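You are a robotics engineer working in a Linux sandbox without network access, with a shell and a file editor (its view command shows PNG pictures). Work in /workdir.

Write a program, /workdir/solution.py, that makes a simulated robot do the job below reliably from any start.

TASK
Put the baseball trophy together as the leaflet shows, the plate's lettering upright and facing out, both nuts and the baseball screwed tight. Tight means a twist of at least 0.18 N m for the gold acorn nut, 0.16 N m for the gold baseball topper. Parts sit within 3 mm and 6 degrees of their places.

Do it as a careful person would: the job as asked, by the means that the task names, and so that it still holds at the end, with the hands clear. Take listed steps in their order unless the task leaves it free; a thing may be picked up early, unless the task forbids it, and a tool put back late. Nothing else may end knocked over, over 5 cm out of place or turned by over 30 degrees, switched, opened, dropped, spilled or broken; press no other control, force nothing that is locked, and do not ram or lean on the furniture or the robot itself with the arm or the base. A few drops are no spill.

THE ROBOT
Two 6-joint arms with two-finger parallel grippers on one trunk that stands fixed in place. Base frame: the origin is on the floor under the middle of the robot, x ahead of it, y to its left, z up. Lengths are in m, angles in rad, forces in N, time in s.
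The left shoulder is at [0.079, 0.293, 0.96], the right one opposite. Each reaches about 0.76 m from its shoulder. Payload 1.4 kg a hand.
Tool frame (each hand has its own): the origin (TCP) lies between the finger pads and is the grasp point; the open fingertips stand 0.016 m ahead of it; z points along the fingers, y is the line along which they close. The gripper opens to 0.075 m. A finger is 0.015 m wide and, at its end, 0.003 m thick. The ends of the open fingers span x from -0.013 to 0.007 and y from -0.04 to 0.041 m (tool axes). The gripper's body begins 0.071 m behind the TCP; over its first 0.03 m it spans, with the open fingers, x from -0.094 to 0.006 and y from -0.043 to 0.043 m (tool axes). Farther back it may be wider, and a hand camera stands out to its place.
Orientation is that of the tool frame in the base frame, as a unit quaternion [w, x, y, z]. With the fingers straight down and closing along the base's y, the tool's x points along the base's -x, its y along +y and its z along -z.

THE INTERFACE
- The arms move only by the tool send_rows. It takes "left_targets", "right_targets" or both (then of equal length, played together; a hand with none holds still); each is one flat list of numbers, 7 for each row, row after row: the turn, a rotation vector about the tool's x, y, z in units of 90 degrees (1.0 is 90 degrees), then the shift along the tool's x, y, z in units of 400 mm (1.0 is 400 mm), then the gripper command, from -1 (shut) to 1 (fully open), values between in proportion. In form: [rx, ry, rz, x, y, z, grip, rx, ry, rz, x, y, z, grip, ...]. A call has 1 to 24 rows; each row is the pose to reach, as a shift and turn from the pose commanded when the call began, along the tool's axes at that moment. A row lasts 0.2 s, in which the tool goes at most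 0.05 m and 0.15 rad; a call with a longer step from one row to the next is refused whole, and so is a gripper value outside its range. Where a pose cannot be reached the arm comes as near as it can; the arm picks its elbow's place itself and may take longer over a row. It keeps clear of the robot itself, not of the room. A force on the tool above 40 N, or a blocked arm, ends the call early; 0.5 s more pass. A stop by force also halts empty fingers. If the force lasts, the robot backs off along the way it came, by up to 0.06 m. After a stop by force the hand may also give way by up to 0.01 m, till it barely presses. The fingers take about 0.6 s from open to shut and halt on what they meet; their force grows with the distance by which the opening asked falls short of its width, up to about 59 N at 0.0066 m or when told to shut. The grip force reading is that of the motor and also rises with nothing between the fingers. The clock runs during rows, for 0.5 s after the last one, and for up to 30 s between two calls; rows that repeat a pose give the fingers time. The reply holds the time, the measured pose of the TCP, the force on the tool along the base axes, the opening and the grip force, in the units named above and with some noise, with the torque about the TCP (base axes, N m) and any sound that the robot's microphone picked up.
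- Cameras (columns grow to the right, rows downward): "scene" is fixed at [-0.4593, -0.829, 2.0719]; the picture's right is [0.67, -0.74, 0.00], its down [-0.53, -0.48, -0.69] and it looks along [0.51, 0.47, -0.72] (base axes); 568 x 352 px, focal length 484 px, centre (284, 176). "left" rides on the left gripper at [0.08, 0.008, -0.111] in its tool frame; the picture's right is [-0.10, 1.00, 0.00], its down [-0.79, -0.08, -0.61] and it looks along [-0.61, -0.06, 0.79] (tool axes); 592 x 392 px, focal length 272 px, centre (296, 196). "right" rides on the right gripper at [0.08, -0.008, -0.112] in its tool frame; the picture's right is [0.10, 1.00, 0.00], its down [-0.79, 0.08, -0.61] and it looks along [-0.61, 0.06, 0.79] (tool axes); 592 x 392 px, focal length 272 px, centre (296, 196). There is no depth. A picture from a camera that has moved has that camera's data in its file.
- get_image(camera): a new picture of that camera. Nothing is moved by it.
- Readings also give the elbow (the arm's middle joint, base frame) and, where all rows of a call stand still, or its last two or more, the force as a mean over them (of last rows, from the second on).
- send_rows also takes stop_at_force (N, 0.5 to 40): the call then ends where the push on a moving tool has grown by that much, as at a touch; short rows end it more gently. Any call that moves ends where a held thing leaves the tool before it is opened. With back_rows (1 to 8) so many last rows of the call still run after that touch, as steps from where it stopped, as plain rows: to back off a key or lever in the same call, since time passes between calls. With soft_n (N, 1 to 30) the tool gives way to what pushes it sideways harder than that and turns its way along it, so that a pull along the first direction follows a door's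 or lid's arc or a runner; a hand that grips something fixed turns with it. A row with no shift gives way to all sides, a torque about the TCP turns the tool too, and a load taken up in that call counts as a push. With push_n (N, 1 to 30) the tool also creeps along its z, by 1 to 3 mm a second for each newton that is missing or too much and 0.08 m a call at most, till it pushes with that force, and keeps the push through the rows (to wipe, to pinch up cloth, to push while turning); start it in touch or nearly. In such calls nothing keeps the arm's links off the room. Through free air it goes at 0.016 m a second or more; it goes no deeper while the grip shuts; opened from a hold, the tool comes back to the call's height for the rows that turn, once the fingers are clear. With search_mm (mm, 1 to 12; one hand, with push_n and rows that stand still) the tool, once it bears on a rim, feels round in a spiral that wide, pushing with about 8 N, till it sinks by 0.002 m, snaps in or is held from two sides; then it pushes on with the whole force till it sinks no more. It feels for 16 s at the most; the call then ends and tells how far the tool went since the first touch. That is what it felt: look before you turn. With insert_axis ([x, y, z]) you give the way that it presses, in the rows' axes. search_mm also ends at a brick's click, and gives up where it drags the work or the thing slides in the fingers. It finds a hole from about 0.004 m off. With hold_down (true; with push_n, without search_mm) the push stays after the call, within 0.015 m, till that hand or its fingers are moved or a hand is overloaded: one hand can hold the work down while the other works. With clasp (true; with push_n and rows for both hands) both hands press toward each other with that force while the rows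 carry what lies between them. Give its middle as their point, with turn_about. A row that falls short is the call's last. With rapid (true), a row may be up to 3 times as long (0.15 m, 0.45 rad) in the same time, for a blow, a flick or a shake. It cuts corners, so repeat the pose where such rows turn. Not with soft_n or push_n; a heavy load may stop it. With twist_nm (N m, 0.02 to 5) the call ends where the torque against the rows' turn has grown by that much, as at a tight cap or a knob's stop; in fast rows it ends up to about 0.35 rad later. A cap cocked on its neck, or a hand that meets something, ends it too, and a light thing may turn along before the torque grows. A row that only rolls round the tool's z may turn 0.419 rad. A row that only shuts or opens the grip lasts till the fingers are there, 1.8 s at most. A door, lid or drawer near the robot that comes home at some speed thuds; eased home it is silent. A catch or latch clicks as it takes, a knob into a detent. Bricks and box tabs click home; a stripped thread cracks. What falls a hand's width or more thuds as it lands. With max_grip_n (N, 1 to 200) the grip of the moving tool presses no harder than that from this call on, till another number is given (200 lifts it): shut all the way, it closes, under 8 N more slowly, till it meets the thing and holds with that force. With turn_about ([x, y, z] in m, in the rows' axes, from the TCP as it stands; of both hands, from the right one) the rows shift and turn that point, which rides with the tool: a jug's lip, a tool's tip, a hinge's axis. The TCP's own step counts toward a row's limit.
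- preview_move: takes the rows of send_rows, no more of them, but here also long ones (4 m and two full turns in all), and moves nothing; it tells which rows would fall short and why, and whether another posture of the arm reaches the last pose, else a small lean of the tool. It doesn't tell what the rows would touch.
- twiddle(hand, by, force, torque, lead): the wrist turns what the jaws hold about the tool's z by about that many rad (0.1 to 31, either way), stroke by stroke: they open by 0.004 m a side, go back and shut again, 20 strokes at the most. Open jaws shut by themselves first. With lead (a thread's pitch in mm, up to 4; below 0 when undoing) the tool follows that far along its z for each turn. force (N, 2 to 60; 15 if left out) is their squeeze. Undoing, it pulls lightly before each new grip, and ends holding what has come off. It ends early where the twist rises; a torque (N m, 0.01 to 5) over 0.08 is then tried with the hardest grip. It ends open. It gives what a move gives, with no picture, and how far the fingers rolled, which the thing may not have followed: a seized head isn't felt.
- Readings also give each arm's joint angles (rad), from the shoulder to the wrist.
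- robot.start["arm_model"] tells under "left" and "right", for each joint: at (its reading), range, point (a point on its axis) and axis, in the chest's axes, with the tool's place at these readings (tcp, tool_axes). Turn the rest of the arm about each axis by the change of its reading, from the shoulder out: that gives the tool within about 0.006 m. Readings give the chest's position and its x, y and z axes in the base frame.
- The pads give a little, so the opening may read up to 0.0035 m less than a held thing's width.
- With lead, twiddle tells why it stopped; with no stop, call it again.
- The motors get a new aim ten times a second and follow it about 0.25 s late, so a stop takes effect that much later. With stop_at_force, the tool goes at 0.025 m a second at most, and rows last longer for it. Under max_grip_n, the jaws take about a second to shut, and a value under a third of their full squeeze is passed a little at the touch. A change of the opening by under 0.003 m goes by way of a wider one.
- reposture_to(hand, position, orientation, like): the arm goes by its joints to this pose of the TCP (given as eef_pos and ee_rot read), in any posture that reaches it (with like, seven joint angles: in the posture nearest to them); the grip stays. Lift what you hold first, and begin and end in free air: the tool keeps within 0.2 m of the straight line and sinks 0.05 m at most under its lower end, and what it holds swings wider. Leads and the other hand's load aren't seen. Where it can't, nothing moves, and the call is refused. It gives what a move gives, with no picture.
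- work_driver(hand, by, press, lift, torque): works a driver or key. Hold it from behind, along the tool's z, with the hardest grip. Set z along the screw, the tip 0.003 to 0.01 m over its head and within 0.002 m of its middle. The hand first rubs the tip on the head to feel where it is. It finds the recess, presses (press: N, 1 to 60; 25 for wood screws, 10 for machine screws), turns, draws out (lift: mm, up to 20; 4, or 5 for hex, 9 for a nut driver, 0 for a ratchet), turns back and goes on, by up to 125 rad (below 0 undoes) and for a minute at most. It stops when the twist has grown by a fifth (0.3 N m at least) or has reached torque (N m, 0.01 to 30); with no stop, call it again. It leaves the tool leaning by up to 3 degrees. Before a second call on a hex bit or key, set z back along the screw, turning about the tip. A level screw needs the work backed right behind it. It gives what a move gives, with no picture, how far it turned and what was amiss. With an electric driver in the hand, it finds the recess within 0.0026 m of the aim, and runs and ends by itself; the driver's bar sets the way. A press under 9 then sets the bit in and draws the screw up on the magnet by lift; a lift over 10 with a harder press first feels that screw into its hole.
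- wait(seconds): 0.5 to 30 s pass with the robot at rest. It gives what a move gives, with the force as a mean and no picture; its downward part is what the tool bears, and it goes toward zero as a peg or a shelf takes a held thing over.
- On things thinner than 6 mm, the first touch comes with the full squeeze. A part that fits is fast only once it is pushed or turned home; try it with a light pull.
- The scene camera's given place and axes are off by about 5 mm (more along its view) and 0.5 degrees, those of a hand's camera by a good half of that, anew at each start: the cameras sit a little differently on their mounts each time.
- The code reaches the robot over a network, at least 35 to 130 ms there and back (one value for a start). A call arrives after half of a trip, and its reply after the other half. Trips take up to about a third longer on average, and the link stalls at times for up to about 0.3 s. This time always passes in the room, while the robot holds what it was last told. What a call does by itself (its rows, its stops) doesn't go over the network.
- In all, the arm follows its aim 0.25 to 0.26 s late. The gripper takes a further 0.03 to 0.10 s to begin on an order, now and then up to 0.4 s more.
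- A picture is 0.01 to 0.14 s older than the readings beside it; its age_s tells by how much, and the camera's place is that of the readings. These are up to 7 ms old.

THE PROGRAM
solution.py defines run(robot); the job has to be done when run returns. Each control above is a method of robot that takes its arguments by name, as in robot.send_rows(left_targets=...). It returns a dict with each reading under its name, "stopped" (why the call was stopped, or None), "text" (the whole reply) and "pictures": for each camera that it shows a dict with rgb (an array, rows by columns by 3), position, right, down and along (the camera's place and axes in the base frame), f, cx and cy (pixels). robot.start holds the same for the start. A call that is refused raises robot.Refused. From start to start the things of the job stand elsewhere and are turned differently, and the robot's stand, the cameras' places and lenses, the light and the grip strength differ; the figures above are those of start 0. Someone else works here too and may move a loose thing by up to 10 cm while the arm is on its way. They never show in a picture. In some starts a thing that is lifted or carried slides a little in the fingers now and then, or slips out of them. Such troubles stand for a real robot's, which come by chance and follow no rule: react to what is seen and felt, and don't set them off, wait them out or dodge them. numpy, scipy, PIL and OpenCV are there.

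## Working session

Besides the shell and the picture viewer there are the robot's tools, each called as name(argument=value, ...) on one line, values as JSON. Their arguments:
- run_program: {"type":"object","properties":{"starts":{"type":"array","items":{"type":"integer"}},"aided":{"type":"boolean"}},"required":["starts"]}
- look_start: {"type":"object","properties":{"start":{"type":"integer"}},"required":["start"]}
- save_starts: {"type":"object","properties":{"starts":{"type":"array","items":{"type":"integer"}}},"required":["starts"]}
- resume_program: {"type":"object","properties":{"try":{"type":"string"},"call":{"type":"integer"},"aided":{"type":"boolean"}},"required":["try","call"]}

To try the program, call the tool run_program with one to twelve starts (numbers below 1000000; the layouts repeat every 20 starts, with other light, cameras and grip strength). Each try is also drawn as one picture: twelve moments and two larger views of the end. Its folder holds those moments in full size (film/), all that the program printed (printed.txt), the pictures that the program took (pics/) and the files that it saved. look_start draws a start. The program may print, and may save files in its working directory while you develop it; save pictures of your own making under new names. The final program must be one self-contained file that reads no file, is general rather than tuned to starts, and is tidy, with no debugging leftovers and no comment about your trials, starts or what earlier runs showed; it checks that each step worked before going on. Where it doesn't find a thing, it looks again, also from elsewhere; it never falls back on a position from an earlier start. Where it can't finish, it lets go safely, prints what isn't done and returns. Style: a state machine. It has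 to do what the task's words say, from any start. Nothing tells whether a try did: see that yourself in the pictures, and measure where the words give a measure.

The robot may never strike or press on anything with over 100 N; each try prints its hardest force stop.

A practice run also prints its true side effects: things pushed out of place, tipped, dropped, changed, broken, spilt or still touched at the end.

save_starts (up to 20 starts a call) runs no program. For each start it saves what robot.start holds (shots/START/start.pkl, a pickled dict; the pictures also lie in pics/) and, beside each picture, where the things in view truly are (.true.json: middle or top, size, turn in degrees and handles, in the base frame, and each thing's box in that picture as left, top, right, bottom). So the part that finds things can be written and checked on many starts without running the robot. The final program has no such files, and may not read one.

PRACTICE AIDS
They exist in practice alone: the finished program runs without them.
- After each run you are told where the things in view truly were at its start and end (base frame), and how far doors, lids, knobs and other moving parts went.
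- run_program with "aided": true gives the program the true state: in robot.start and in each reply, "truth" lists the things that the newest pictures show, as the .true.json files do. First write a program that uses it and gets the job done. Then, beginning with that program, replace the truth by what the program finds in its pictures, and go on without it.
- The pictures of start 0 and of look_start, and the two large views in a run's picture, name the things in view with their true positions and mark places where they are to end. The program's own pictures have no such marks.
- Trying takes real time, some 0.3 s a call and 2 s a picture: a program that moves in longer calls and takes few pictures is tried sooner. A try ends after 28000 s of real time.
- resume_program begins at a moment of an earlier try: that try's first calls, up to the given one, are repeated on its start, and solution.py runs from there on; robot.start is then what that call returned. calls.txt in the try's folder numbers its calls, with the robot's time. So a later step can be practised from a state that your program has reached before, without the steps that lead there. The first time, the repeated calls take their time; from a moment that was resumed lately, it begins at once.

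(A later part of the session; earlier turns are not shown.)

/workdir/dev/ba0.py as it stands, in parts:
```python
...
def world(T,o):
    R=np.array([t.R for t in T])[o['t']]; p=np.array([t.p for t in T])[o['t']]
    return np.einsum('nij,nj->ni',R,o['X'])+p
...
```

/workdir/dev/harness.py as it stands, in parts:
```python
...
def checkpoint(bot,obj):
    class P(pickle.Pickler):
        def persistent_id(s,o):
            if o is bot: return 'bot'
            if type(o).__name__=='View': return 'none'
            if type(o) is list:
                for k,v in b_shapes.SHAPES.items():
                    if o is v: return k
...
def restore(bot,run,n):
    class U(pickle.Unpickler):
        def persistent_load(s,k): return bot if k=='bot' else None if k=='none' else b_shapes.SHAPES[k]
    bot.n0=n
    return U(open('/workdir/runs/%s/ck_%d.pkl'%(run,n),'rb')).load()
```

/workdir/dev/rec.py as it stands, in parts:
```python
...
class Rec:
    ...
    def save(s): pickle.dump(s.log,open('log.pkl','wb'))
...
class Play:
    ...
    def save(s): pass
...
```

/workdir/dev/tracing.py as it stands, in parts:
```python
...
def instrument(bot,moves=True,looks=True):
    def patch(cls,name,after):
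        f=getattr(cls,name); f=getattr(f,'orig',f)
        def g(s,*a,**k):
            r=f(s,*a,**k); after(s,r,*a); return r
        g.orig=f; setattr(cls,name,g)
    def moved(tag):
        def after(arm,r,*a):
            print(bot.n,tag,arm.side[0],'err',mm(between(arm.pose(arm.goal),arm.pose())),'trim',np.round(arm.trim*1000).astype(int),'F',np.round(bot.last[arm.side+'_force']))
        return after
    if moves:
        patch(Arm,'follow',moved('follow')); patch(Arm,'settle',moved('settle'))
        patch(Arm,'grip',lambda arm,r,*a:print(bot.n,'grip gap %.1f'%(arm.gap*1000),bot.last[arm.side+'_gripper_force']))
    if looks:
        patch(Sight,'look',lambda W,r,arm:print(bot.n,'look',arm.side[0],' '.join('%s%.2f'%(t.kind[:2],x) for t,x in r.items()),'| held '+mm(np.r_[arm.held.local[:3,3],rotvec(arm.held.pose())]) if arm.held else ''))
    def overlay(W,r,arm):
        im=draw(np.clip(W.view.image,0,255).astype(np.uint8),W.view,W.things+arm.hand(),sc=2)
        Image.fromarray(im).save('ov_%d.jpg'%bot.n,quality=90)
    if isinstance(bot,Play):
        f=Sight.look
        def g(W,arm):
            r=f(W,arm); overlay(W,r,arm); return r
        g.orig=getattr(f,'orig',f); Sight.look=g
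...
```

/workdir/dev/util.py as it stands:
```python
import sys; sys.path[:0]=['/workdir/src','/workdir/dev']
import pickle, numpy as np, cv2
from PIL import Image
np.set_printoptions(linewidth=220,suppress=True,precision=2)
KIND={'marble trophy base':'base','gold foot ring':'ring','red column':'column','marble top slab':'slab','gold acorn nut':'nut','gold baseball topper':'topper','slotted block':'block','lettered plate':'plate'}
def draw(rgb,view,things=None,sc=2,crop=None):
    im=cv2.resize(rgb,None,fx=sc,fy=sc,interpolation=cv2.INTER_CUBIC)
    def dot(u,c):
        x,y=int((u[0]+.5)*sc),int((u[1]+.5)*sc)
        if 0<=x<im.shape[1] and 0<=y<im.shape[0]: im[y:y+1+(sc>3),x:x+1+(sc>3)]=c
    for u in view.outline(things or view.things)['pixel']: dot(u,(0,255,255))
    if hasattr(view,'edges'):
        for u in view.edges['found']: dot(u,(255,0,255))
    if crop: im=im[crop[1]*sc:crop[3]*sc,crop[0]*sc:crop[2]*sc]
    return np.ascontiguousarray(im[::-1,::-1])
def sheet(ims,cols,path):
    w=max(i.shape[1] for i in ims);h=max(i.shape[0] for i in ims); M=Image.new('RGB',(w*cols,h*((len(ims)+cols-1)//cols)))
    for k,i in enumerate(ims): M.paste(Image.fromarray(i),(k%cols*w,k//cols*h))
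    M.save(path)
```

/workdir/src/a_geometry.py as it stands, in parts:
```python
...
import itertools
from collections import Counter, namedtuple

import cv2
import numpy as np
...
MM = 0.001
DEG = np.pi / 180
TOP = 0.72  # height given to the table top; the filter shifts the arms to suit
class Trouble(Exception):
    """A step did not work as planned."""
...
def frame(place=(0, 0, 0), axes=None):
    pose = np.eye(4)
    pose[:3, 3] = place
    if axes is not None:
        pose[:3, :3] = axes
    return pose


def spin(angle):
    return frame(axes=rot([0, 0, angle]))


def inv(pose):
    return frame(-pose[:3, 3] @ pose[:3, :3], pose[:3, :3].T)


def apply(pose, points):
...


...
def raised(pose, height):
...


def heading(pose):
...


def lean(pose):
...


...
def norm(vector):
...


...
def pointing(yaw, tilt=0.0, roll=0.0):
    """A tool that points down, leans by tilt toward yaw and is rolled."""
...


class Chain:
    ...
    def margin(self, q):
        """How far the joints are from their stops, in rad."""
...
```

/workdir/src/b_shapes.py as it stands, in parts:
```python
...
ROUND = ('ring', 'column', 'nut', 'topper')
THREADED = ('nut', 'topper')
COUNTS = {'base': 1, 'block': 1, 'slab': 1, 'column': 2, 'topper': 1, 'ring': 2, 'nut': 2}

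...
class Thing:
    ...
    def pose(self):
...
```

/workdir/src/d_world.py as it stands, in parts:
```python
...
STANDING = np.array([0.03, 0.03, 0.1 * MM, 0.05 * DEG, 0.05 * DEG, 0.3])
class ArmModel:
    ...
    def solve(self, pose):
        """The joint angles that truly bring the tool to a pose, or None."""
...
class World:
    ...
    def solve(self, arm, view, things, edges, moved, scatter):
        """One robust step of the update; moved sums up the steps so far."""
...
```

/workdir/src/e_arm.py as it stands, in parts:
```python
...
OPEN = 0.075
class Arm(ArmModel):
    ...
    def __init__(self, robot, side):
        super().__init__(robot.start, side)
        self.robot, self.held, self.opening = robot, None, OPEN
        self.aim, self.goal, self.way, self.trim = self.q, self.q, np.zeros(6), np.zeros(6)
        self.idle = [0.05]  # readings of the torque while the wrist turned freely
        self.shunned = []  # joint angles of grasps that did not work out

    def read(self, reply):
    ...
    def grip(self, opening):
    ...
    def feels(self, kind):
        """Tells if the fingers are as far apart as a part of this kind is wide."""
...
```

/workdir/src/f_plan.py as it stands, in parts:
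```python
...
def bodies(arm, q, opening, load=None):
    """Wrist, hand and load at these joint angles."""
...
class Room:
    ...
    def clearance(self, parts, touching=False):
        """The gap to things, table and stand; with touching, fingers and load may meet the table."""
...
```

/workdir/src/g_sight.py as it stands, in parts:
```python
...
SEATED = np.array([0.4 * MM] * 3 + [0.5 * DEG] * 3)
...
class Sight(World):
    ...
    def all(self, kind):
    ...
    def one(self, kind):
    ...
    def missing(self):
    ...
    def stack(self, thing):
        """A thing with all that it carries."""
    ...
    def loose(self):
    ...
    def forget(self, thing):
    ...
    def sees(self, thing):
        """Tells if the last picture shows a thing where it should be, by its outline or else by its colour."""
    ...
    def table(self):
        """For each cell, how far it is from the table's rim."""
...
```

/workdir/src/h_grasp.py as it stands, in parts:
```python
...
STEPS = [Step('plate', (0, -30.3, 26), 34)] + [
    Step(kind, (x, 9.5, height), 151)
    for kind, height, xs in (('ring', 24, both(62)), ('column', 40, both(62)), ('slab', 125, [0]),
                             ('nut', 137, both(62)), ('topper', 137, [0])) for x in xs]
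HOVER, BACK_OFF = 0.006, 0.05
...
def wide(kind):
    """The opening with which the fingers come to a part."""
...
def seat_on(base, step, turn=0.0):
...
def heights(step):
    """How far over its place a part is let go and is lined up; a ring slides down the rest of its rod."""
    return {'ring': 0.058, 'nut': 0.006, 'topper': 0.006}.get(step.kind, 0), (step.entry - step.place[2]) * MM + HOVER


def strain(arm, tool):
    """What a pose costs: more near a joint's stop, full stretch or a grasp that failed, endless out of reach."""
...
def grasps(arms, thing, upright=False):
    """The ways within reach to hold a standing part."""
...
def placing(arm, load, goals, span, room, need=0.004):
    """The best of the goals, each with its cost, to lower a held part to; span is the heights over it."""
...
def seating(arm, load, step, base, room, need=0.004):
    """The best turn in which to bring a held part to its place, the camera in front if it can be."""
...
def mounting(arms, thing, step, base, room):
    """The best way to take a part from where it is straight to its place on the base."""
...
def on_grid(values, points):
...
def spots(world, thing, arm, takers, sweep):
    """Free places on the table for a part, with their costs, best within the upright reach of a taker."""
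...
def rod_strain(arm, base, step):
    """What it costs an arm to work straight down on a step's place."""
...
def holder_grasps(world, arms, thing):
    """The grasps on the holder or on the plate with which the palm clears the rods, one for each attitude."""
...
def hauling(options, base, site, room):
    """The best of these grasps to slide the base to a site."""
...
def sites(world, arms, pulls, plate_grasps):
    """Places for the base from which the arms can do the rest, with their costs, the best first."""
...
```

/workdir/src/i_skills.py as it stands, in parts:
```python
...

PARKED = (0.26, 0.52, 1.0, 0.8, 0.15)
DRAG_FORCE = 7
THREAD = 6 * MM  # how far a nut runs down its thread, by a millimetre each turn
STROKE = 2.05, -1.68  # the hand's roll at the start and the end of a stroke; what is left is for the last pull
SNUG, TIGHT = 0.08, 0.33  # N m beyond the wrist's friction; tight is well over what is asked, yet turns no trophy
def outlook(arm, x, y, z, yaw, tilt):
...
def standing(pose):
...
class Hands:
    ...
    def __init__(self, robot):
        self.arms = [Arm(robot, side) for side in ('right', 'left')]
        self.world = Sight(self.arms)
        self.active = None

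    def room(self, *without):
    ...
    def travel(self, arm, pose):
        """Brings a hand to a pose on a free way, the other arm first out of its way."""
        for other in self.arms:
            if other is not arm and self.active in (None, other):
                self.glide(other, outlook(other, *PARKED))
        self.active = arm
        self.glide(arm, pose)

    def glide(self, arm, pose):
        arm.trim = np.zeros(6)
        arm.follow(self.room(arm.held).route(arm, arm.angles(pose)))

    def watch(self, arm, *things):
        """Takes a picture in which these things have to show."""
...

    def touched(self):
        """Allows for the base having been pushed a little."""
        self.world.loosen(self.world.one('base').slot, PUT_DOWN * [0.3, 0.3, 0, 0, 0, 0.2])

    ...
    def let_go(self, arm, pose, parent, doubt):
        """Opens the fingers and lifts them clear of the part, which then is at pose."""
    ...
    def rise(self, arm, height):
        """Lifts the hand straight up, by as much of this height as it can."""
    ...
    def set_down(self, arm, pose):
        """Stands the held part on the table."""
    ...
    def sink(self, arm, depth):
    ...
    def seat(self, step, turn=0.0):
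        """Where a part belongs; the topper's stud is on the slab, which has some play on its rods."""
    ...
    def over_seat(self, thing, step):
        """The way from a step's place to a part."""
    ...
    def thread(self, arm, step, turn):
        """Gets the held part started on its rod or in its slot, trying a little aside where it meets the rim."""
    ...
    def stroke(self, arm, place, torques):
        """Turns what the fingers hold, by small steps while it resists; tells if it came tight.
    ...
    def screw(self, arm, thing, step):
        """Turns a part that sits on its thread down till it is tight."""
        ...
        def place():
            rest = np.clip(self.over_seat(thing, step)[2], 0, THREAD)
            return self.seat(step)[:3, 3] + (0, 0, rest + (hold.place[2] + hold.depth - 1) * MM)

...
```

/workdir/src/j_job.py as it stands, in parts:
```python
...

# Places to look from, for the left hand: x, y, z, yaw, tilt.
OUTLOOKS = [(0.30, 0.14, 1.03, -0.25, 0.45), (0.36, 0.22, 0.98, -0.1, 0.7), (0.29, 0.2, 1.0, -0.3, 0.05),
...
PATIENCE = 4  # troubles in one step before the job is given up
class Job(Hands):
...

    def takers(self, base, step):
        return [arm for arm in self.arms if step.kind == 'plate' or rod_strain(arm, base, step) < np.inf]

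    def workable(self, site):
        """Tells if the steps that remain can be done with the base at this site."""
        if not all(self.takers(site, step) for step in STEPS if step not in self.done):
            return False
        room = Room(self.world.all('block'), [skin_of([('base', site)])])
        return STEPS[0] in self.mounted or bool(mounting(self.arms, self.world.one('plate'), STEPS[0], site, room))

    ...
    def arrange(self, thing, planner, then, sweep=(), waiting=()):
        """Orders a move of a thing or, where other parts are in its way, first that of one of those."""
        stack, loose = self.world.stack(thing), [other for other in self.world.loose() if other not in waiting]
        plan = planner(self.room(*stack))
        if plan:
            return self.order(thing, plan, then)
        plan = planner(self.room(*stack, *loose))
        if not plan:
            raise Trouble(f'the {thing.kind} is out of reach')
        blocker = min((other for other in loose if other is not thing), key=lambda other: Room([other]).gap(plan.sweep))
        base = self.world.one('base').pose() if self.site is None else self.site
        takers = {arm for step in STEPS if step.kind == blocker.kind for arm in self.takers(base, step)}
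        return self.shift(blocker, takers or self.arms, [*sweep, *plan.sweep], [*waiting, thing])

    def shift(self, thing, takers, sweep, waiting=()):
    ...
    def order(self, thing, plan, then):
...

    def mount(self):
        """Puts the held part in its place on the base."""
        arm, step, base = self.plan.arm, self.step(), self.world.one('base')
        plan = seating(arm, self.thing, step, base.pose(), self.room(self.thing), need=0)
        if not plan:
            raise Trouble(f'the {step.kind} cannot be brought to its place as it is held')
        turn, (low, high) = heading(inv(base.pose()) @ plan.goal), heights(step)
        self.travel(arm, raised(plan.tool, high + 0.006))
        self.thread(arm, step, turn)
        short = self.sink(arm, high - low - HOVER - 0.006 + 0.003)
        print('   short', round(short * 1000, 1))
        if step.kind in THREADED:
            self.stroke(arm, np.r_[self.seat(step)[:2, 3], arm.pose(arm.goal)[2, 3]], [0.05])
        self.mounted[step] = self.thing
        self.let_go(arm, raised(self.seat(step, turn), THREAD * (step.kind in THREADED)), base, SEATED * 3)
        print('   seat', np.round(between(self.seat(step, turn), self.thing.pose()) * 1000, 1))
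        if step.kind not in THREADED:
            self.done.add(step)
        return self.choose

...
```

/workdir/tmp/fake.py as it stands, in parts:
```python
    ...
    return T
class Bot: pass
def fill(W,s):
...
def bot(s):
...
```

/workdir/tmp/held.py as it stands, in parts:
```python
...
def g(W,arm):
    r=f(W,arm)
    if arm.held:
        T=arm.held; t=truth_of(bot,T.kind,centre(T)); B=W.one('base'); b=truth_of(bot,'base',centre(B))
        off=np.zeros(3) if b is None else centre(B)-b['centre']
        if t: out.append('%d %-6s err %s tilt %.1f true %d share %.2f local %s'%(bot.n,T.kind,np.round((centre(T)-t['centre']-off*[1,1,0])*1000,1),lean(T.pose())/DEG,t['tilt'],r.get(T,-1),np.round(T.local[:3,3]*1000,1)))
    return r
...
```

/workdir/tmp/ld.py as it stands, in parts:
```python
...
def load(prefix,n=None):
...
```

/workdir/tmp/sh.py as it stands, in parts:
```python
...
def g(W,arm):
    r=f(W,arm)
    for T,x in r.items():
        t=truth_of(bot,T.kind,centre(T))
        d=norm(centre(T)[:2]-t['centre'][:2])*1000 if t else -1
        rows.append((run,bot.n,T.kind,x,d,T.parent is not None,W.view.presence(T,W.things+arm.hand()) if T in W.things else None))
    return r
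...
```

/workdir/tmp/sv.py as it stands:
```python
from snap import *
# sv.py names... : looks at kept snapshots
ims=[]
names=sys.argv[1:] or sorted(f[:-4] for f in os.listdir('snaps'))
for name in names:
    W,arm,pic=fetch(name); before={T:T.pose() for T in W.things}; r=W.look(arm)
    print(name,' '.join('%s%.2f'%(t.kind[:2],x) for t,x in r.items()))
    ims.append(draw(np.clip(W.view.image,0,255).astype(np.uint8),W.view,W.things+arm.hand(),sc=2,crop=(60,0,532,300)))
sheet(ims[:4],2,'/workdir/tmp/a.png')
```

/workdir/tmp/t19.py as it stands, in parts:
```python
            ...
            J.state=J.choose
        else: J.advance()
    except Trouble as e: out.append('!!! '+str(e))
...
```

```bash
cd /workdir; python - <<'E'
def edit(p,*pairs):
    s=open(p).read()
    for a,b in pairs:
        assert s.count(a)==1,(p,a,s.count(a))
        s=s.replace(a,b)
    open(p,'w').write(s)
edit('src/b_shapes.py',("THREADED = ('nut', 'topper')\n","THREADS = {'nut': 6 * MM, 'topper': 4 * MM}  # how far each runs down its thread, by a millimetre a turn\n"))
edit('src/h_grasp.py',("{'ring': 0.058, 'nut': 0.006, 'topper': 0.006}.get(step.kind, 0)","{'ring': 0.058, **THREADS}.get(step.kind, 0)"))
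edit('src/e_arm.py',("self.robot, self.held, self.opening = robot, None, OPEN","self.robot, self.held, self.opening, self.parked = robot, None, OPEN, False"))
edit('src/i_skills.py',
("THREAD = 6 * MM  # how far a nut runs down its thread, by a millimetre each turn\n",""),
("[2], 0, THREAD)","[2], 0, THREADS[thing.kind])"),
("        self.active = None\n","        self.active = self.arms[0]\n"),
("""            if other is not arm and self.active in (None, other):
                self.glide(other, outlook(other, *PARKED))
        self.active = arm
        self.glide(arm, pose)

    def glide(self, arm, pose):
        arm.trim = np.zeros(6)
""","""            if other is not arm:
                self.park(other)
        self.glide(arm, pose)

    def park(self, arm):
        if not arm.parked:
            self.glide(arm, outlook(arm, *PARKED))
            arm.parked = True

    def glide(self, arm, pose):
        self.active, arm.parked, arm.trim = arm, False, np.zeros(6)
"""),
("""    def touched(self):""",'''    def look_until(self, satisfied):
        """Looks from where the hand is, then from one outlook after another; tells if that sufficed."""
        self.watch(self.active)
        for arm, place in itertools.product(sorted(self.arms, key=lambda arm: arm is not self.active), OUTLOOKS):
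            if satisfied():
                return True
            self.travel(arm, outlook(arm, *place))
            self.watch(arm)
        return satisfied()

    def touched(self):'''),
("PARKED = (0.26, 0.52, 1.0, 0.8, 0.15)\n","""# Places to look from and to wait at, for the left hand: x, y, z, yaw, tilt.
OUTLOOKS = [(0.30, 0.14, 1.03, -0.25, 0.45), (0.36, 0.22, 0.98, -0.1, 0.7), (0.29, 0.2, 1.0, -0.3, 0.05),
            (0.28, 0.36, 0.99, 0.2, 0.05), (0.33, 0.42, 1.0, 0.35, 0.6)]
PARKED = (0.26, 0.52, 1.0, 0.8, 0.15)
"""))
s=open('src/j_job.py').read()
a=s.index("# Places to look from"); b=s.index("    def takers(self")
s=s[:a]+'''PATIENCE = 7  # troubles in one step before the job is given up


class Job(Hands):
    """The state machine: each state is a method that returns the next one."""

    def __init__(self, robot):
        super().__init__(robot)
        self.mishaps = Trouble, robot.Refused
        self.mounted, self.done, self.troubles, self.site = {}, set(), Counter(), None
        self.thing = self.plan = self.then = None
        self.state = self.survey

    def advance(self):
        try:
            self.state = self.state()
        except self.mishaps as mishap:
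            print(f'Trouble: {mishap}')
            if self.state == self.fetch:
                self.plan.arm.shunned.append(self.plan.arm.solve(self.plan.tool))
            self.troubles[self.step()] += 1
            self.state = self.recover if self.troubles[self.step()] < PATIENCE else self.give_up

    def step(self):
        return next((step for step in STEPS if step not in self.done), None)

    def survey(self):
        """Looks over the whole table with both hands."""
        for arm, place in itertools.product(self.arms, OUTLOOKS):
            self.travel(arm, outlook(arm, *place))
            self.watch(arm)
        return self.choose

    def search(self):
        """Looks round till nothing is missing and the base is where it is thought to be."""
        if not self.look_until(lambda: not self.world.missing() and not self.world.one('base').doubted):
            raise Trouble(f'the {(self.world.missing() or ["base"])[0]} is nowhere to be seen')
        return self.choose

    def choose(self):
        """Decides what to do next."""
        step = self.step()
        if step is None:
            return self.inspect
        if self.world.missing():
            return self.search
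        if any(arm.held for arm in self.arms):
            # One more try with the same grasp; then the part is put down to be taken afresh.
            again, self.then = self.then == self.mount or step.kind == self.thing.kind == 'plate', self.stow
            return self.mount if again else self.stow
        base = self.world.one('base')
        if self.site is not None or not self.workable(base.pose()):
            return self.relocate
        if step in self.mounted:
            return self.confirm
        takers = self.takers(base.pose(), step)
        parts = [thing for thing in self.world.all(step.kind) if thing not in self.mounted.values()]
        parts.sort(key=lambda thing: min(norm(thing.place()[:2] - arm.chain.shoulder) for arm in takers))
        for thing in parts:
            plan = mounting(takers, thing, step, base.pose(), self.room(thing))
            if plan:
                return self.order(thing, plan, self.mount)
        if step.kind == 'plate':
            return self.arrange(parts[0], lambda room: mounting(takers, parts[0], step, base.pose(), room), self.mount)
        return self.shift(parts[0], takers, [])

'''+s[b:]
a=s.index("    def mount(self):")
s=s[:a]+'''    def stow(self):
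        """Puts the held part down at the best free place."""
        arm, thing = self.plan.arm, self.thing
        goals = spots(self.world, thing, arm, self.users(thing), [])
        plan = placing(arm, thing, goals, (0, BACK_OFF), self.room(thing), need=0)
        if not plan:
            raise Trouble(f'there is no place to put the {thing.kind} down')
        self.set_down(arm, plan.goal)
        return self.choose

    def mount(self):
        """Brings the held part onto its rod or into its slot."""
        arm, step, base = self.plan.arm, self.step(), self.world.one('base')
        plan = seating(arm, self.thing, step, base.pose(), self.room(self.thing), need=0)
        if not plan:
            raise Trouble(f'the {step.kind} cannot be brought to its place as it is held')
        low, high = heights(step)
        self.travel(arm, raised(plan.tool, high + 0.006))
        self.thread(arm, step, heading(inv(base.pose()) @ plan.goal))
        self.mounted[step] = self.thing
        self.sink(arm, self.over_seat(self.thing, step)[2] - low + 0.003)
        if step.kind in THREADS:
            self.stroke(arm, np.r_[self.seat(step)[:2, 3], arm.pose(arm.goal)[2, 3]], [])
        return self.release

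    def release(self):
        """Leaves the held part to settle in its place."""
        step, base = self.step(), self.world.one('base')
        turn = np.pi * round(heading(inv(base.pose()) @ self.thing.pose()) / np.pi)
        self.touched()
        self.let_go(self.plan.arm, raised(self.seat(step, turn), THREADS.get(step.kind, 0)), base, SEATED * 3)
        return self.confirm

    def seated(self, step, leeway=0.0):
        """Tells if the last picture shows a step's part in its place, or up to leeway over it."""
        thing = self.mounted[step]
        off = self.over_seat(thing, step)
        return self.world.sees(thing) and norm(off[:2]) < 0.0035 and -0.003 < off[2] < leeway + 0.0028

    def confirm(self):
        """Checks that the part last put on sits in its place; if not, it has to be found and put on again."""
        step = self.step()
        if not self.look_until(lambda: self.seated(step, THREADS.get(step.kind, 0))):
            self.world.forget(self.mounted.pop(step))
            raise Trouble(f'the {step.kind} is not in its place')
        if step.kind in THREADS:
            return self.tighten
        self.done.add(step)
        return self.choose

    def tighten(self):
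        """Screws the part last put on tight."""
        step, base = self.step(), self.world.one('base').pose()
        self.screw(min(self.arms, key=lambda arm: rod_strain(arm, base, step)), self.mounted[step], step)
        if not self.look_until(lambda: self.seated(step)):
            raise Trouble(f'the {step.kind} is tight before it is down')
        self.done.add(step)
        return self.choose

    def recover(self):
        """Gets the hand clear after a trouble, with its part if that is still in the fingers."""
        arm, thing, step = self.active, self.active.held, self.step()
        if not thing:
            arm.grip(max(arm.opening, min(OPEN, arm.gap + 0.02)))
        elif thing.kind == 'base':
            self.let_go(arm, standing(thing.pose()), None, STANDING)
        elif self.mounted.get(step) is thing or (not arm.feels(thing.kind) and self.at_entry(thing, step)):
            self.mounted[step] = thing
            return self.release
        elif not arm.feels(thing.kind):
            self.world.forget(thing)
            arm.held = None
            arm.grip(wide(thing.kind))
        if self.room(arm.held).clearance(bodies(arm, arm.q, arm.gap, arm.held)) < 0.015:
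            self.rise(arm, 0.04)
        return self.search

    def at_entry(self, thing, step):
        off = self.over_seat(thing, step)
        return thing.kind == step.kind and norm(off[:2]) < 0.005 and off[2] < heights(step)[1] + 0.02

    def inspect(self):
        """Looks the trophy over and takes the hands away."""
        unseen = set(STEPS)

        def all_seen():
            unseen.difference_update([step for step in unseen if self.seated(step)])
            return not unseen

        self.look_until(all_seen)
        self.park(self.active)
        print('Not seen in its place: ' + ', '.join(step.kind for step in unseen) if unseen else 'The trophy is together.')

    def give_up(self):
        """Lets go safely, takes the hands away and tells what is not done."""
        with suppress(*self.mishaps):
            if self.recover() == self.release:
                self.release()
            elif any(arm.held for arm in self.arms):
                self.stow()
        for arm in sorted(self.arms, key=lambda arm: arm is not self.active):
            with suppress(*self.mishaps):
                if arm.held:
                    self.sink(arm, apply(arm.held.pose(), CORNERS[arm.held.kind])[:, 2].min() - TOP)
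            with suppress(*self.mishaps):
                if arm.held:
                    self.let_go(arm, arm.held.pose(), None, STANDING)
                self.park(arm)
        print('Not done: ' + (', '.join(step.kind for step in STEPS if step not in self.done) or 'the last look'))


def run(robot):
    job = Job(robot)
    while job.state:
        job.advance()
'''
s=s.replace('''        base = self.world.one('base').pose() if self.site is None else self.site
        takers = {arm for step in STEPS if step.kind == blocker.kind for arm in self.takers(base, step)}
        return self.shift(blocker, takers or self.arms, [*sweep, *plan.sweep], [*waiting, thing])
''','''        return self.shift(blocker, self.users(blocker), [*sweep, *plan.sweep], [*waiting, thing])
''').replace('''    def workable(self, site):''','''    def users(self, thing):
        """The arms that may have to mount a part."""
        base = self.world.one('base').pose() if self.site is None else self.site
        return {arm for step in STEPS if step.kind == thing.kind for arm in self.takers(base, step)} or self.arms

    def workable(self, site):''')
open('src/j_job.py','w').write(s)
edit('src/a_geometry.py',("from collections import Counter, namedtuple\n","from collections import Counter, namedtuple\nfrom contextlib import suppress\n"))
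edit('dev/tracing.py',
("""patch(Sight,'look',lambda W,r,arm:print(bot.n,'look',arm.side[0],' '.join('%s%.2f'%(t.kind[:2],x) for t,x in r.items())""",
 """patch(Hands,'swing',lambda J,r,arm,place,roll:print('   swing %.2f M %.2f'%(roll,r)))
        patch(Hands,'over_seat',lambda J,r,T,step:print('   over',T.kind,np.round(r*1000,1),'lean %.1f'%(lean(T.pose())/DEG)))
        patch(Sight,'look',lambda W,r,arm:print(bot.n,'look',arm.side[0],' '.join('%s%.2f'%(t.kind[:2],x) for t,x in W.shares.items())"""))
edit('dev/harness.py',
("""    return U(open('/workdir/runs/%s/ck_%d.pkl'%(run,n),'rb')).load()""",
"""    job=U(open('/workdir/runs/%s/ck_%d.pkl'%(run,n),'rb')).load()
    job.mishaps=b_shapes.Trouble,bot.Refused; job.active=job.active or job.arms[0]
    for arm in job.arms:
        for k,v in dict(idle=[0.05],shunned=[],parked=n>0 and arm is not job.active).items(): arm.__dict__.setdefault(k,v)
    return job"""),
("            if o is bot: return 'bot'\n","            if o is bot: return 'bot'\n            if o is bot.Refused: return 'none'\n"))
E
grep -n THREADED src/*.py; cd tmp; sed -i 's/for t,x in r.items()/for t,x in W.shares.items()/' sv.py; sed -i 's/for T,x in r.items()/for T,x in W.shares.items()/' sh.py; sed -i 's/r.get(T,-1)/W.shares.get(T,-1)/' held.py; python sv.py; python - <<'E'
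s=open('t19.py').read()
s=s.replace("""        else: J.advance()""","""        elif J.state==J.confirm: J.done.add(J.step()); J.state=J.choose
        elif J.state==J.inspect: break
        else: J.state=J.state()""")
open('t19.py','w').write(s)
E
sed -i 's/^class Bot: pass/class Bot:\n    class Refused(Exception): pass/' fake.py; (python t19.py 0 1 2 3 4 5 6 7 8 9 > o1.txt &  python t19.py 10 11 12 13 14 15 16 17 18 19 > o2.txt; wait); cat o1.txt o2.txt
```

```text
028_start16_432 ba0.20 bl1.00 nu0.62 ri0.71 sl0.86 nu1.00
028_start4_292 ba0.60 sl0.63 bl0.98 ri0.67 nu0.74
028_start4_294 ba0.44 sl0.87 bl1.00 ri0.52 nu0.55
028_start5_123 ba0.00 nu1.00 sl0.84 co1.00 ri0.66
028_start5_139 ba0.30 ri0.69
028_start5_244 ba0.00 nu0.95 co0.90 ri1.00 ri1.00
028_start5_259 ba0.32 bl0.94 nu0.80 sl0.79 ri0.48 ri0.44
028_start5_261 ba0.35 bl0.97 co0.50 nu0.65 sl0.86 ri0.42 ri0.30
0 10s slr0>(0.46,-0.50)/0.9 nur0>(0.48,-0.36)/0.3 bar30>(0.38,-0.20,-93)/2.6 PLl30/3.3 rir33>(0.50,-0.26)/1.6 RIr/0.4 ril25>(0.42,-0.04)/2.2 RIr/0.3 COr/0.2 COr/0.2 SLr/0.1 NUr/0.3 nul0>(0.40,0.00)/1.0 NUr/0.3 tol40>(0.40,-0.02)/1.9
1 8s rir0>(0.42,-0.52)/0.4 bar45>(0.42,-0.20,-93)/3.8 PLl38/4.8 RIr/0.3 ril33>(0.42,-0.04)/2.1 RIr/0.2 COr/1.1 col64>(0.42,-0.04)/3.9 COr/0.2 SLr/0.3 nur33>(0.46,-0.38)/1.4 NUr/0.3 nul0>(0.40,0.00)/1.1 NUr/0.4 tor33>(0.44,-0.40)/1.6 TOr/0.1
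2 7s bar30>(0.34,0.02,-93)/2.1 PLr30/2.9 RIl/1.1 RIr/0.9 col25>(0.48,0.26)/1.4 COl/0.3 COr/0.4 slr0>(0.48,-0.06)/4.2 sll25>(0.50,0.20)/2.0 SLl/0.2 NUl/0.4 NUr/0.4 TOl/0.3
3 5s nur0>(0.40,-0.42)/0.2 rir0>(0.40,-0.52)/0.3 bar16>(0.40,-0.18,-93)/4.3 PLr38/4.1 RIr/0.3 ril33>(0.52,-0.06)/4.3 RIr/1.1 COr/0.4 COr/0.4 SLr/1.1 NUr/0.3 nul25>(0.40,0.00)/1.6 NUr/0.3 tol0>(0.40,0.00)/0.9 TOr/0.1
4 9s cor0>(0.34,-0.58)/0.4 bar30>(0.36,-0.18,-93)/2.3 PLl30/3.4 RIr/0.3 ril33>(0.36,0.00)/1.5 RIr/0.2 COr/0.3 col0>(0.36,0.00)/0.6 COr/0.2 SLr/0.1 nul0>(0.38,0.00)/0.5 NUr/0.4 nur25>(0.46,-0.32)/1.0 NUr/0.3 tol33>(0.36,0.00)/1.8 TOr/0.1
5 8s bar30>(0.34,-0.10,-93)/2.6 PLr30/2.9 RIr/0.4 ril33>(0.46,-0.10)/2.2 RIr/0.3 COr/0.4 COr/0.5 SLr/0.2 NUr/0.8 nur40>(0.46,-0.24)/1.6 NUr/0.3 tol0>(0.32,0.06)/1.8 TOr/0.1
6 9s cor0>(0.44,-0.46)/0.4 bar30>(0.34,-0.16,-93)/2.5 PLl30/2.9 RIr/0.6 RIr/0.4 COr/0.3 cor40>(0.44,-0.44)/1.5 COr/0.2 SLr/0.1 NUr/0.5 nul15>(0.28,0.04)/1.7 NUr/0.3 tor46>(0.46,-0.30)/1.9 TOr/0.1
7 11s slr0>(0.44,-0.54)/0.9 rir0>(0.50,-0.42)/3.6 bar30>(0.40,-0.34,-103)/3.0 PLr30/4.0 RIr/0.4 cor0>(0.38,-0.18)/0.7 cor58>(0.50,-0.20)/3.1 ril46>(0.46,-0.14)/3.8 RIr/0.7 COr/0.2 COr/0.1 SLr/0.1 nur25>(0.44,-0.16)/1.3 NUr/0.3 nul0>(0.36,-0.10)/2.0 NUr/0.8
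8 13s slr0>(0.36,-0.60)/1.4 tor0>(0.38,-0.42)/0.7 bar30>(0.40,-0.18,-93)/2.3 PLl30/3.2 rir25>(0.48,-0.34)/1.5 RIr/0.6 ril25>(0.40,0.00)/1.6 RIr/0.2 COr/0.6 col58>(0.40,0.00)/2.6 COr/0.2 SLr/0.2 NUr/0.3 nul0>(0.40,0.00)/0.6 NUr/0.3
9 3s !!! there is no site for the base
10 10s slr0>(0.44,-0.40)/0.2 bar30>(0.34,-0.16,-93)/2.1 PLl30/2.8 RIr/0.9 ril0>(0.32,0.02)/0.8 RIr/0.3 COr/0.9 col0>(0.32,0.02)/0.3 COr/0.2 SLr/0.1 NUr/0.9 nur25>(0.46,-0.30)/1.0 NUr/0.3 tol0>(0.34,0.04)/0.7 TOr/0.1
11 11s nur0>(0.34,-0.60)/0.4 rir0>(0.40,-0.56)/1.2 bar30>(0.36,-0.20,-93)/2.9 PLl30/2.7 RIr/0.3 rir33>(0.48,-0.30)/1.5 RIr/0.2 cor52>(0.46,-0.34)/2.0 COr/0.2 col40>(0.36,-0.04)/2.1 COr/0.2 SLr/0.2 NUr/0.3 nul0>(0.34,0.00)/1.2 NUr/0.3
12 6s tor0>(0.36,0.00)/0.5 rir15>(0.34,-0.44)/1.4 bar30>(0.36,-0.18,-93)/3.1 PLl30/2.9 RIr/0.7 RIr/1.0 COr/0.3 col40>(0.48,-0.14)/2.2 COr/0.2 SLr/0.2 NUr/1.0 nul15>(0.42,-0.04)/2.1 NUr/0.6 TOr/0.1
13 8s cor0>(0.42,-0.44)/0.2 slr0>(0.42,-0.56)/1.0 bar30>(0.38,-0.22,-93)/2.4 PLr30/3.4 RIr/0.8 ril15>(0.42,-0.08)/1.9 RIr/0.6 COr/0.2 col58>(0.40,-0.08)/3.2 COr/0.1 SLr/0.4 nur33>(0.44,-0.40)/1.6 NUr/0.3 nur33>(0.44,-0.40)/1.3 NUr/0.2
14 7s bar30>(0.36,-0.20,-103)/2.6 PLr30/3.0 RIr/0.8 RIr/1.5 COr/0.9 col25>(0.32,0.06)/1.7 COr/0.2 SLr/0.2 NUr/1.8 nur33>(0.46,-0.34)/1.7 NUr/0.3 tol0>(0.32,0.06)/1.4 TOr/0.1
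15 8s rir0>(0.34,-0.60)/0.6 bar30>(0.34,-0.16,-93)/2.8 PLl30/2.7 RIr/0.4 rir25>(0.46,-0.24)/1.1 RIr/0.3 COr/0.8 COr/0.7 SLr/0.2 NUr/0.6 nul0>(0.32,0.06)/1.7 NUr/0.3 TOr/0.1
16 6s bal30>(0.38,-0.20,-83)/1.9 PLl30/2.5 RIr/0.3 RIr/0.5 COr/0.2 COr/1.1 SLr/0.1 NUr/0.7 nul25>(0.38,-0.02)/1.2 NUr/0.2 tol0>(0.38,0.02)/0.6 TOr/0.0
17 9s tor0>(0.36,-0.64)/1.3 bar30>(0.40,-0.22,-93)/2.6 PLl45/3.5 RIr/0.5 rir25>(0.50,-0.34)/1.7 RIr/0.2 cor33>(0.38,-0.38)/1.6 COr/0.3 col15>(0.38,-0.06)/1.9 COr/0.1 SLr/0.0 nur25>(0.44,-0.40)/1.3 NUr/0.3 !!! the nut is out of reach
18 8s rir0>(0.40,-0.56)/1.1 bar30>(0.42,-0.20,-93)/3.5 PLr30/3.3 RIr/0.3 rir40>(0.48,-0.36)/2.3 RIr/1.1 COr/1.1 col58>(0.42,-0.04)/2.9 COr/0.2 SLr/0.2 nur25>(0.44,-0.44)/1.0 NUr/0.3 nul0>(0.40,-0.04)/1.7 NUr/0.3 tol0>(0.42,-0.04)/2.6 TOr/0.1
19 12s cor0>(0.38,-0.40)/0.3 bar30>(0.36,-0.16,-93)/2.6 PLl30/3.1 RIr/0.4 rir33>(0.48,-0.26)/1.6 RIr/0.3 COr/0.3 cor33>(0.46,-0.30)/1.3 COr/0.2 SLr/1.3 NUr/0.4 nul33>(0.34,0.04)/2.5 NUr/0.3 tor58>(0.46,-0.34)/2.8 TOr/0.1
```

```bash
cd /workdir/tmp; cat > t21.py <<'E'
from fake import *
s=9; J=Job(bot(s)); W=J.world; fill(W,s)
for T in W.things: print(T.kind,np.round(T.place()[:2],3),round(heading(T.pose())/DEG))
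base,plate=W.one('base'),W.one('plate')
pulls=holder_grasps(W,J.arms,base); pg=holder_grasps(W,J.arms,plate)
print('pulls',[(p.arm.side,round(p.cost,1)) for p in pulls]); print('plate',[(p.arm.side,round(p.cost,1),np.round(p.tool[:3,2],2)) for p in pg])
S=sites(W,J.arms,pulls,pg); print(len(S))
fixed=J.room(*W.stack(base),*W.loose())
for p in S[:10]: print(round(p.cost,1),np.round(p.goal[:2,3],2),round(heading(p.goal)/DEG),bool(hauling(pulls,base,p.goal,fixed)),J.workable(p.goal))
s=17; J=Job(bot(s)); W=J.world; fill(W,s)
for T in W.things: print(T.kind,np.round(T.place()[:2],3),round(heading(T.pose())/DEG), [round(norm(T.place()[:2]-a.chain.shoulder),2) for a in J.arms])
n=max(W.all('nut'),key=lambda t:t.place()[0])
G=list(grasps(J.arms,n)); room=J.room(n)
print([(round(np.degrees(np.arccos(-p.tool[2,2]))),round(p.cost,1),round(room.clearance(bodies(p.arm,p.arm.solve(p.tool),wide('nut')),True)*1000)) for p in G][:40])
E
python t21.py
```

```text
ring [0.52 0.11] 38
column [0.67 0.2 ] 8
ring [ 0.48 -0.18] 47
column [ 0.39 -0.12] -72
slab [ 0.49 -0.42] -80
nut [0.58 0.38] 9
nut [ 0.58 -0.32] -91
topper [0.45 0.08] 49
block [0.47 0.21] -125
base [ 0.57 -0.02] -93
plate [0.47 0.21] -125
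pulls [('right', np.float64(2.1)), ('right', np.float64(2.8)), ('left', np.float64(3.2)), ('right', np.float64(3.5)), ('right', np.float64(4.0)), ('left', np.float64(4.0)), ('right', np.float64(4.0)), ('left', np.float64(4.2)), ('right', np.float64(4.5)), ('left', np.float64(4.5)), ('right', np.float64(4.7)), ('right', np.float64(5.1)), ('left', np.float64(5.1)), ('left', np.float64(5.5)), ('right', np.float64(5.6)), ('left', np.float64(5.6)), ('left', np.float64(6.0)), ('left', np.float64(6.1)), ('right', np.float64(6.0))]
plate [('left', np.float64(2.0), array([ 0.29,  0.41, -0.87])), ('left', np.float64(2.4), array([ 0.35,  0.5 , -0.79])), ('left', np.float64(2.9), array([ 0.41,  0.58, -0.71]))]
0
ring [ 0.56 -0.02] 47 [np.float64(0.57), np.float64(0.59)]
column [0.52 0.11] -49 [np.float64(0.62), np.float64(0.5)]
ring [ 0.53 -0.4 ] 62 [np.float64(0.48), np.float64(0.84)]
column [ 0.61 -0.46] 98 [np.float64(0.58), np.float64(0.94)]
slab [ 0.42 -0.48] 51 [np.float64(0.4), np.float64(0.86)]
nut [0.49 0.05] 115 [np.float64(0.56), np.float64(0.5)]
nut [ 0.71 -0.66] 83 [np.float64(0.74), np.float64(1.16)]
topper [ 0.41 -0.18] 134 [np.float64(0.37), np.float64(0.6)]
base [ 0.57 -0.23] -93 [np.float64(0.52), np.float64(0.74)]
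block [ 0.45 -0.05] -63 [np.float64(0.46), np.float64(0.52)]
plate [ 0.45 -0.05] -63 [np.float64(0.46), np.float64(0.52)]
[]
```

look_start(start=9)

```text
time_s: 0.0
left_eef_pos: [0.2955, 0.2629, 0.9444]
left_ee_rot: [0.003, 0.002, 1.0, 0.004]
left_force: [-0.4, 0.9, -0.7]
left_moment: [0.01, -0.03, 0.0]
left_finger_gap: 0.0748
left_gripper_force: 0.0
left_joint angles: [0.138, 0.045, 0.0, 1.92, 1.173, 1.58, 0.134]
left_elbow: [0.0935, 0.2941, 1.2227]
right_eef_pos: [0.2933, -0.413, 0.9755]
right_ee_rot: [-0.003, 0.002, 1.0, -0.004]
right_force: [0.4, -0.3, -0.2]
right_moment: [-0.01, 0.01, -0.04]
right_finger_gap: 0.0752
right_gripper_force: 0.0
right_joint angles: [-0.382, 0.105, 0.0, 1.733, 1.304, 1.58, -0.379]
right_elbow: [0.1041, -0.3165, 1.2235]
chest position: [-0.0001, 0.0001, 0.9599]
chest axes: [[1.0, -0.0002, 0.0], [0.0002, 1.0, 0.0], [0.0, 0.0, 1.0]]
pictures: runs/029_start9/pics/000_scene.png, runs/029_start9/pics/000_right.png, runs/029_start9/pics/000_left.png
```

```bash
cd /workdir/tmp; python - <<'E'
from PIL import Image
ims=[Image.open(f'/workdir/shots/{s}/pics/'+[f for f in __import__('os').listdir(f'/workdir/shots/{s}/pics') if 'scene' in f and f.endswith('png')][0]).crop((180,60,500,300)).resize((800,600),Image.BICUBIC) for s in (9,17)]
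M=Image.new('RGB',(1600,600)); M.paste(ims[0],(0,0)); M.paste(ims[1],(800,0)); M.save('a.png')
E
cat > t22.py <<'E'
from fake import *
J=Job(bot(17)); arm=J.arms[0]; print(arm.chain.range, arm.chain.links, arm.chain.root, arm.chain.wrist, arm.chain.points[0])
# max reach per tilt for a nut
for kind in ('nut','ring','topper','column','slab'):
  out=[]
  for tilt in (25,33,40,46,52,58,64,70):
    h=HOLDS[kind]; best=0; cl=0
    for r in np.arange(.4,.9,.005):
        pose=frame((*(arm.chain.shoulder+[r,0]),TOP)); tool=pose@frame(np.array(h.place)*MM)@pointing(0,tilt*DEG)@frame((-4*MM*np.sin(tilt*DEG),0,-h.depth*MM))
        q=arm.solve(raised(tool,BACK_OFF)); q0=arm.solve(tool)
        if q is not None and q0 is not None and min(arm.chain.margin(q),arm.chain.margin(q0))>0.03:
            best=r; q2=(q[2],q0[2]); cl=min(apply(p,CORNERS[k])[:,2].min()-TOP for k,p in bodies(arm,q0,0.05) if k in('palm','camera','wrist')); fl=min(apply(p,CORNERS[k])[:,2].min()-TOP for k,p in bodies(arm,q0,0.05) if 'finger' in k)
            if min(q2)>0.45: ok=r
    out.append('%d:%.3f/%.3f c%d f%d'%(tilt,ok,best,cl*1000,fl*1000))
  print(kind,*out)
E
python t22.py
```

```text
[[-2.58  3.02]
 [-1.54  2.06]
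 [ 0.03  3.05]
 [-1.54  1.54]
 [ 0.03  3.11]
 [-2.06  2.06]] [0.1 +0.24j 0.25-0.02j 0.  -0.07j] (0.019972463539176262+0.04090000000000005j) [-0.04  0.   -0.17] [ 0.06 -0.3   0.92]
nut 25:0.590/0.595 c66 f3 33:0.625/0.630 c45 f3 40:0.655/0.655 c27 f3 46:0.680/0.680 c11 f4 52:0.700/0.700 c-4 f4 58:0.715/0.720 c-19 f4 64:0.730/0.730 c-35 f5 70:0.740/0.745 c-50 f5
ring 25:0.590/0.595 c63 f0 33:0.625/0.630 c43 f0 40:0.655/0.660 c24 f0 46:0.680/0.680 c8 f1 52:0.700/0.700 c-7 f1 58:0.715/0.720 c-23 f1 64:0.730/0.735 c-38 f1 70:0.740/0.745 c-53 f2
topper 25:0.580/0.585 c107 f44 33:0.615/0.615 c87 f45 40:0.645/0.645 c70 f46 46:0.665/0.670 c54 f47 52:0.690/0.690 c39 f48 58:0.710/0.710 c25 f49 64:0.725/0.730 c10 f51 70:0.740/0.740 c-3 f52
column 25:0.580/0.585 c108 f45 33:0.615/0.620 c88 f46 40:0.645/0.645 c70 f46 46:0.670/0.670 c55 f47 52:0.690/0.695 c40 f48 58:0.710/0.715 c24 f49 64:0.730/0.730 c10 f50 70:0.740/0.745 c-4 f51
slab 25:0.590/0.595 c74 f12 33:0.625/0.630 c54 f12 40:0.655/0.655 c36 f12 46:0.680/0.680 c20 f12 52:0.700/0.700 c4 f13 58:0.715/0.720 c-11 f13 64:0.730/0.735 c-26 f13 70:0.740/0.745 c-41 f14
```

View /workdir/tmp/a.png

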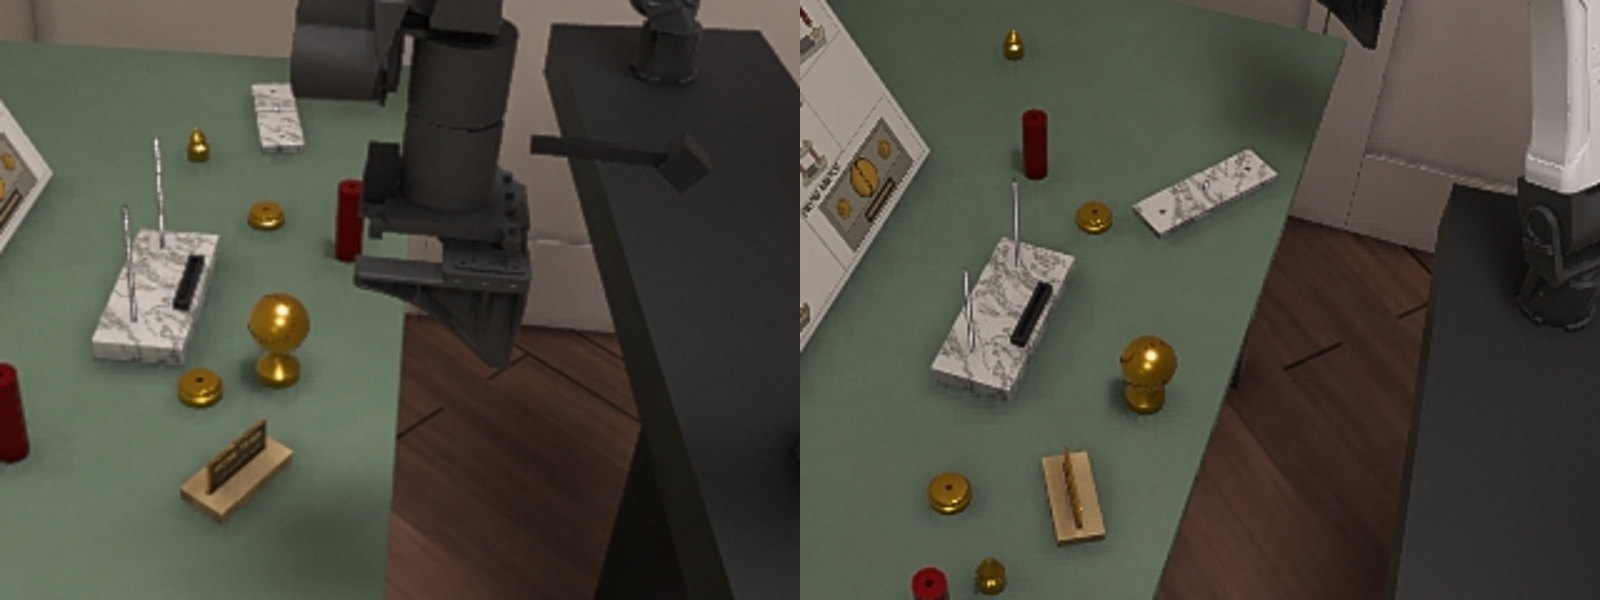

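```bash
cd /workdir/tmp; cat > t21.py <<'E'
from fake import *
s=9; J=Job(bot(s)); W=J.world; fill(W,s)
base,plate=W.one('base'),W.one('plate')
pulls=holder_grasps(W,J.arms,base); pg=holder_grasps(W,J.arms,plate)
for p in pg: print(np.round(p.arm.solve(p.tool),2), np.round(p.tool[:3,0],2))
rim=W.table()
for y in (-0.1,-0.14,-0.18,-0.22):
  for x in (0.38,0.40,0.42):
    for turn in (-10,0,10,20):
        site=frame((x,y,TOP))@spin(heading(base.pose())+turn*DEG)
        e=on_grid(rim,apply(site,SHAPES['base'][0].corners)).min()
        mv=raised(seat_on(site,STEPS[0]),0.02)@inv(plate.pose())
        q=pg[0].arm.solve(mv@pg[0].tool)
        rods=apply(site,[np.array(st.place)*MM for st in STEPS[1:3]])
        if e>0: print(x,y,turn,'edge %.3f'%e,'reach %.3f'%norm(rods[:,:2]-J.arms[0].chain.shoulder).max(),'pull %.1f'%min(p.cost+strain(p.arm,site@inv(base.pose())@p.tool) for p in pulls),[round(strain(p.arm,mv@p.tool),1) for p in pg],None if q is None else np.round(q,2))
E
python t21.py
```

```text
[0.32 0.73 1.75 0.5  2.07 1.24] [-0.5  -0.71 -0.5 ]
[0.34 0.73 1.79 0.42 2.21 1.23] [-0.45 -0.65 -0.62]
[0.37 0.74 1.82 0.34 2.33 1.24] [-0.41 -0.58 -0.71]
0.38 -0.1 0 edge 0.005 reach 0.423 pull 2.4 [inf, inf, inf] None
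0.4 -0.1 -10 edge 0.015 reach 0.446 pull 2.3 [inf, inf, inf] None
0.4 -0.1 0 edge 0.025 reach 0.439 pull 2.4 [inf, inf, inf] None
0.4 -0.1 10 edge 0.015 reach 0.431 pull 2.5 [inf, inf, inf] None
0.4 -0.1 20 edge 0.005 reach 0.422 pull 2.7 [inf, inf, inf] None
0.42 -0.1 -10 edge 0.035 reach 0.462 pull 2.3 [inf, inf, inf] None
0.42 -0.1 0 edge 0.045 reach 0.455 pull 2.4 [inf, inf, inf] None
0.42 -0.1 10 edge 0.035 reach 0.447 pull 2.5 [inf, inf, inf] None
0.42 -0.1 20 edge 0.017 reach 0.438 pull 2.7 [inf, inf, inf] None
0.38 -0.14 -10 edge 0.005 reach 0.407 pull 2.3 [inf, inf, inf] None
0.38 -0.14 0 edge 0.015 reach 0.400 pull 2.4 [inf, inf, inf] None
0.38 -0.14 10 edge 0.005 reach 0.391 pull 2.6 [inf, inf, inf] None
0.4 -0.14 -10 edge 0.023 reach 0.424 pull 2.3 [inf, inf, inf] None
0.4 -0.14 0 edge 0.035 reach 0.417 pull 2.5 [inf, inf, inf] None
0.4 -0.14 10 edge 0.025 reach 0.408 pull 2.6 [inf, inf, inf] None
0.4 -0.14 20 edge 0.005 reach 0.399 pull 2.7 [inf, inf, inf] None
0.42 -0.14 -10 edge 0.039 reach 0.441 pull 2.4 [inf, inf, inf] None
0.42 -0.14 0 edge 0.053 reach 0.434 pull 2.5 [inf, inf, inf] None
0.42 -0.14 10 edge 0.045 reach 0.425 pull 2.6 [inf, inf, inf] None
0.42 -0.14 20 edge 0.025 reach 0.415 pull 2.8 [inf, inf, inf] None
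0.38 -0.18 -10 edge 0.005 reach 0.387 pull 2.4 [inf, inf, inf] None
0.38 -0.18 0 edge 0.015 reach 0.379 pull 2.5 [inf, inf, inf] None
0.38 -0.18 10 edge 0.005 reach 0.370 pull 2.7 [inf, inf, inf] None
0.4 -0.18 -10 edge 0.025 reach 0.405 pull 2.4 [inf, inf, inf] None
0.4 -0.18 0 edge 0.035 reach 0.397 pull 2.5 [inf, inf, inf] None
0.4 -0.18 10 edge 0.025 reach 0.388 pull 2.7 [inf, inf, inf] None
0.4 -0.18 20 edge 0.005 reach 0.378 pull 2.9 [inf, inf, inf] None
0.42 -0.18 -10 edge 0.045 reach 0.423 pull 2.4 [inf, inf, inf] None
0.42 -0.18 0 edge 0.055 reach 0.415 pull 2.5 [inf, inf, inf] None
0.42 -0.18 10 edge 0.045 reach 0.405 pull 2.7 [inf, inf, inf] None
0.42 -0.18 20 edge 0.025 reach 0.395 pull 2.9 [inf, inf, inf] None
0.38 -0.22 -10 edge 0.005 reach 0.370 pull 2.5 [inf, inf, inf] None
0.38 -0.22 0 edge 0.015 reach 0.362 pull 2.6 [inf, inf, inf] None
0.38 -0.22 10 edge 0.005 reach 0.352 pull 2.8 [inf, inf, inf] None
0.4 -0.22 -10 edge 0.025 reach 0.389 pull 2.5 [inf, inf, inf] None
0.4 -0.22 0 edge 0.035 reach 0.380 pull 2.6 [inf, inf, inf] None
0.4 -0.22 10 edge 0.025 reach 0.371 pull 2.8 [inf, inf, inf] None
0.4 -0.22 20 edge 0.005 reach 0.368 pull 3.0 [inf, inf, inf] None
0.42 -0.22 -10 edge 0.045 reach 0.408 pull 2.5 [inf, inf, inf] None
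0.42 -0.22 0 edge 0.055 reach 0.399 pull 2.6 [inf, inf, inf] None
0.42 -0.22 10 edge 0.045 reach 0.389 pull 2.8 [inf, inf, inf] None
0.42 -0.22 20 edge 0.025 reach 0.388 pull 3.0 [inf, inf, inf] None
```

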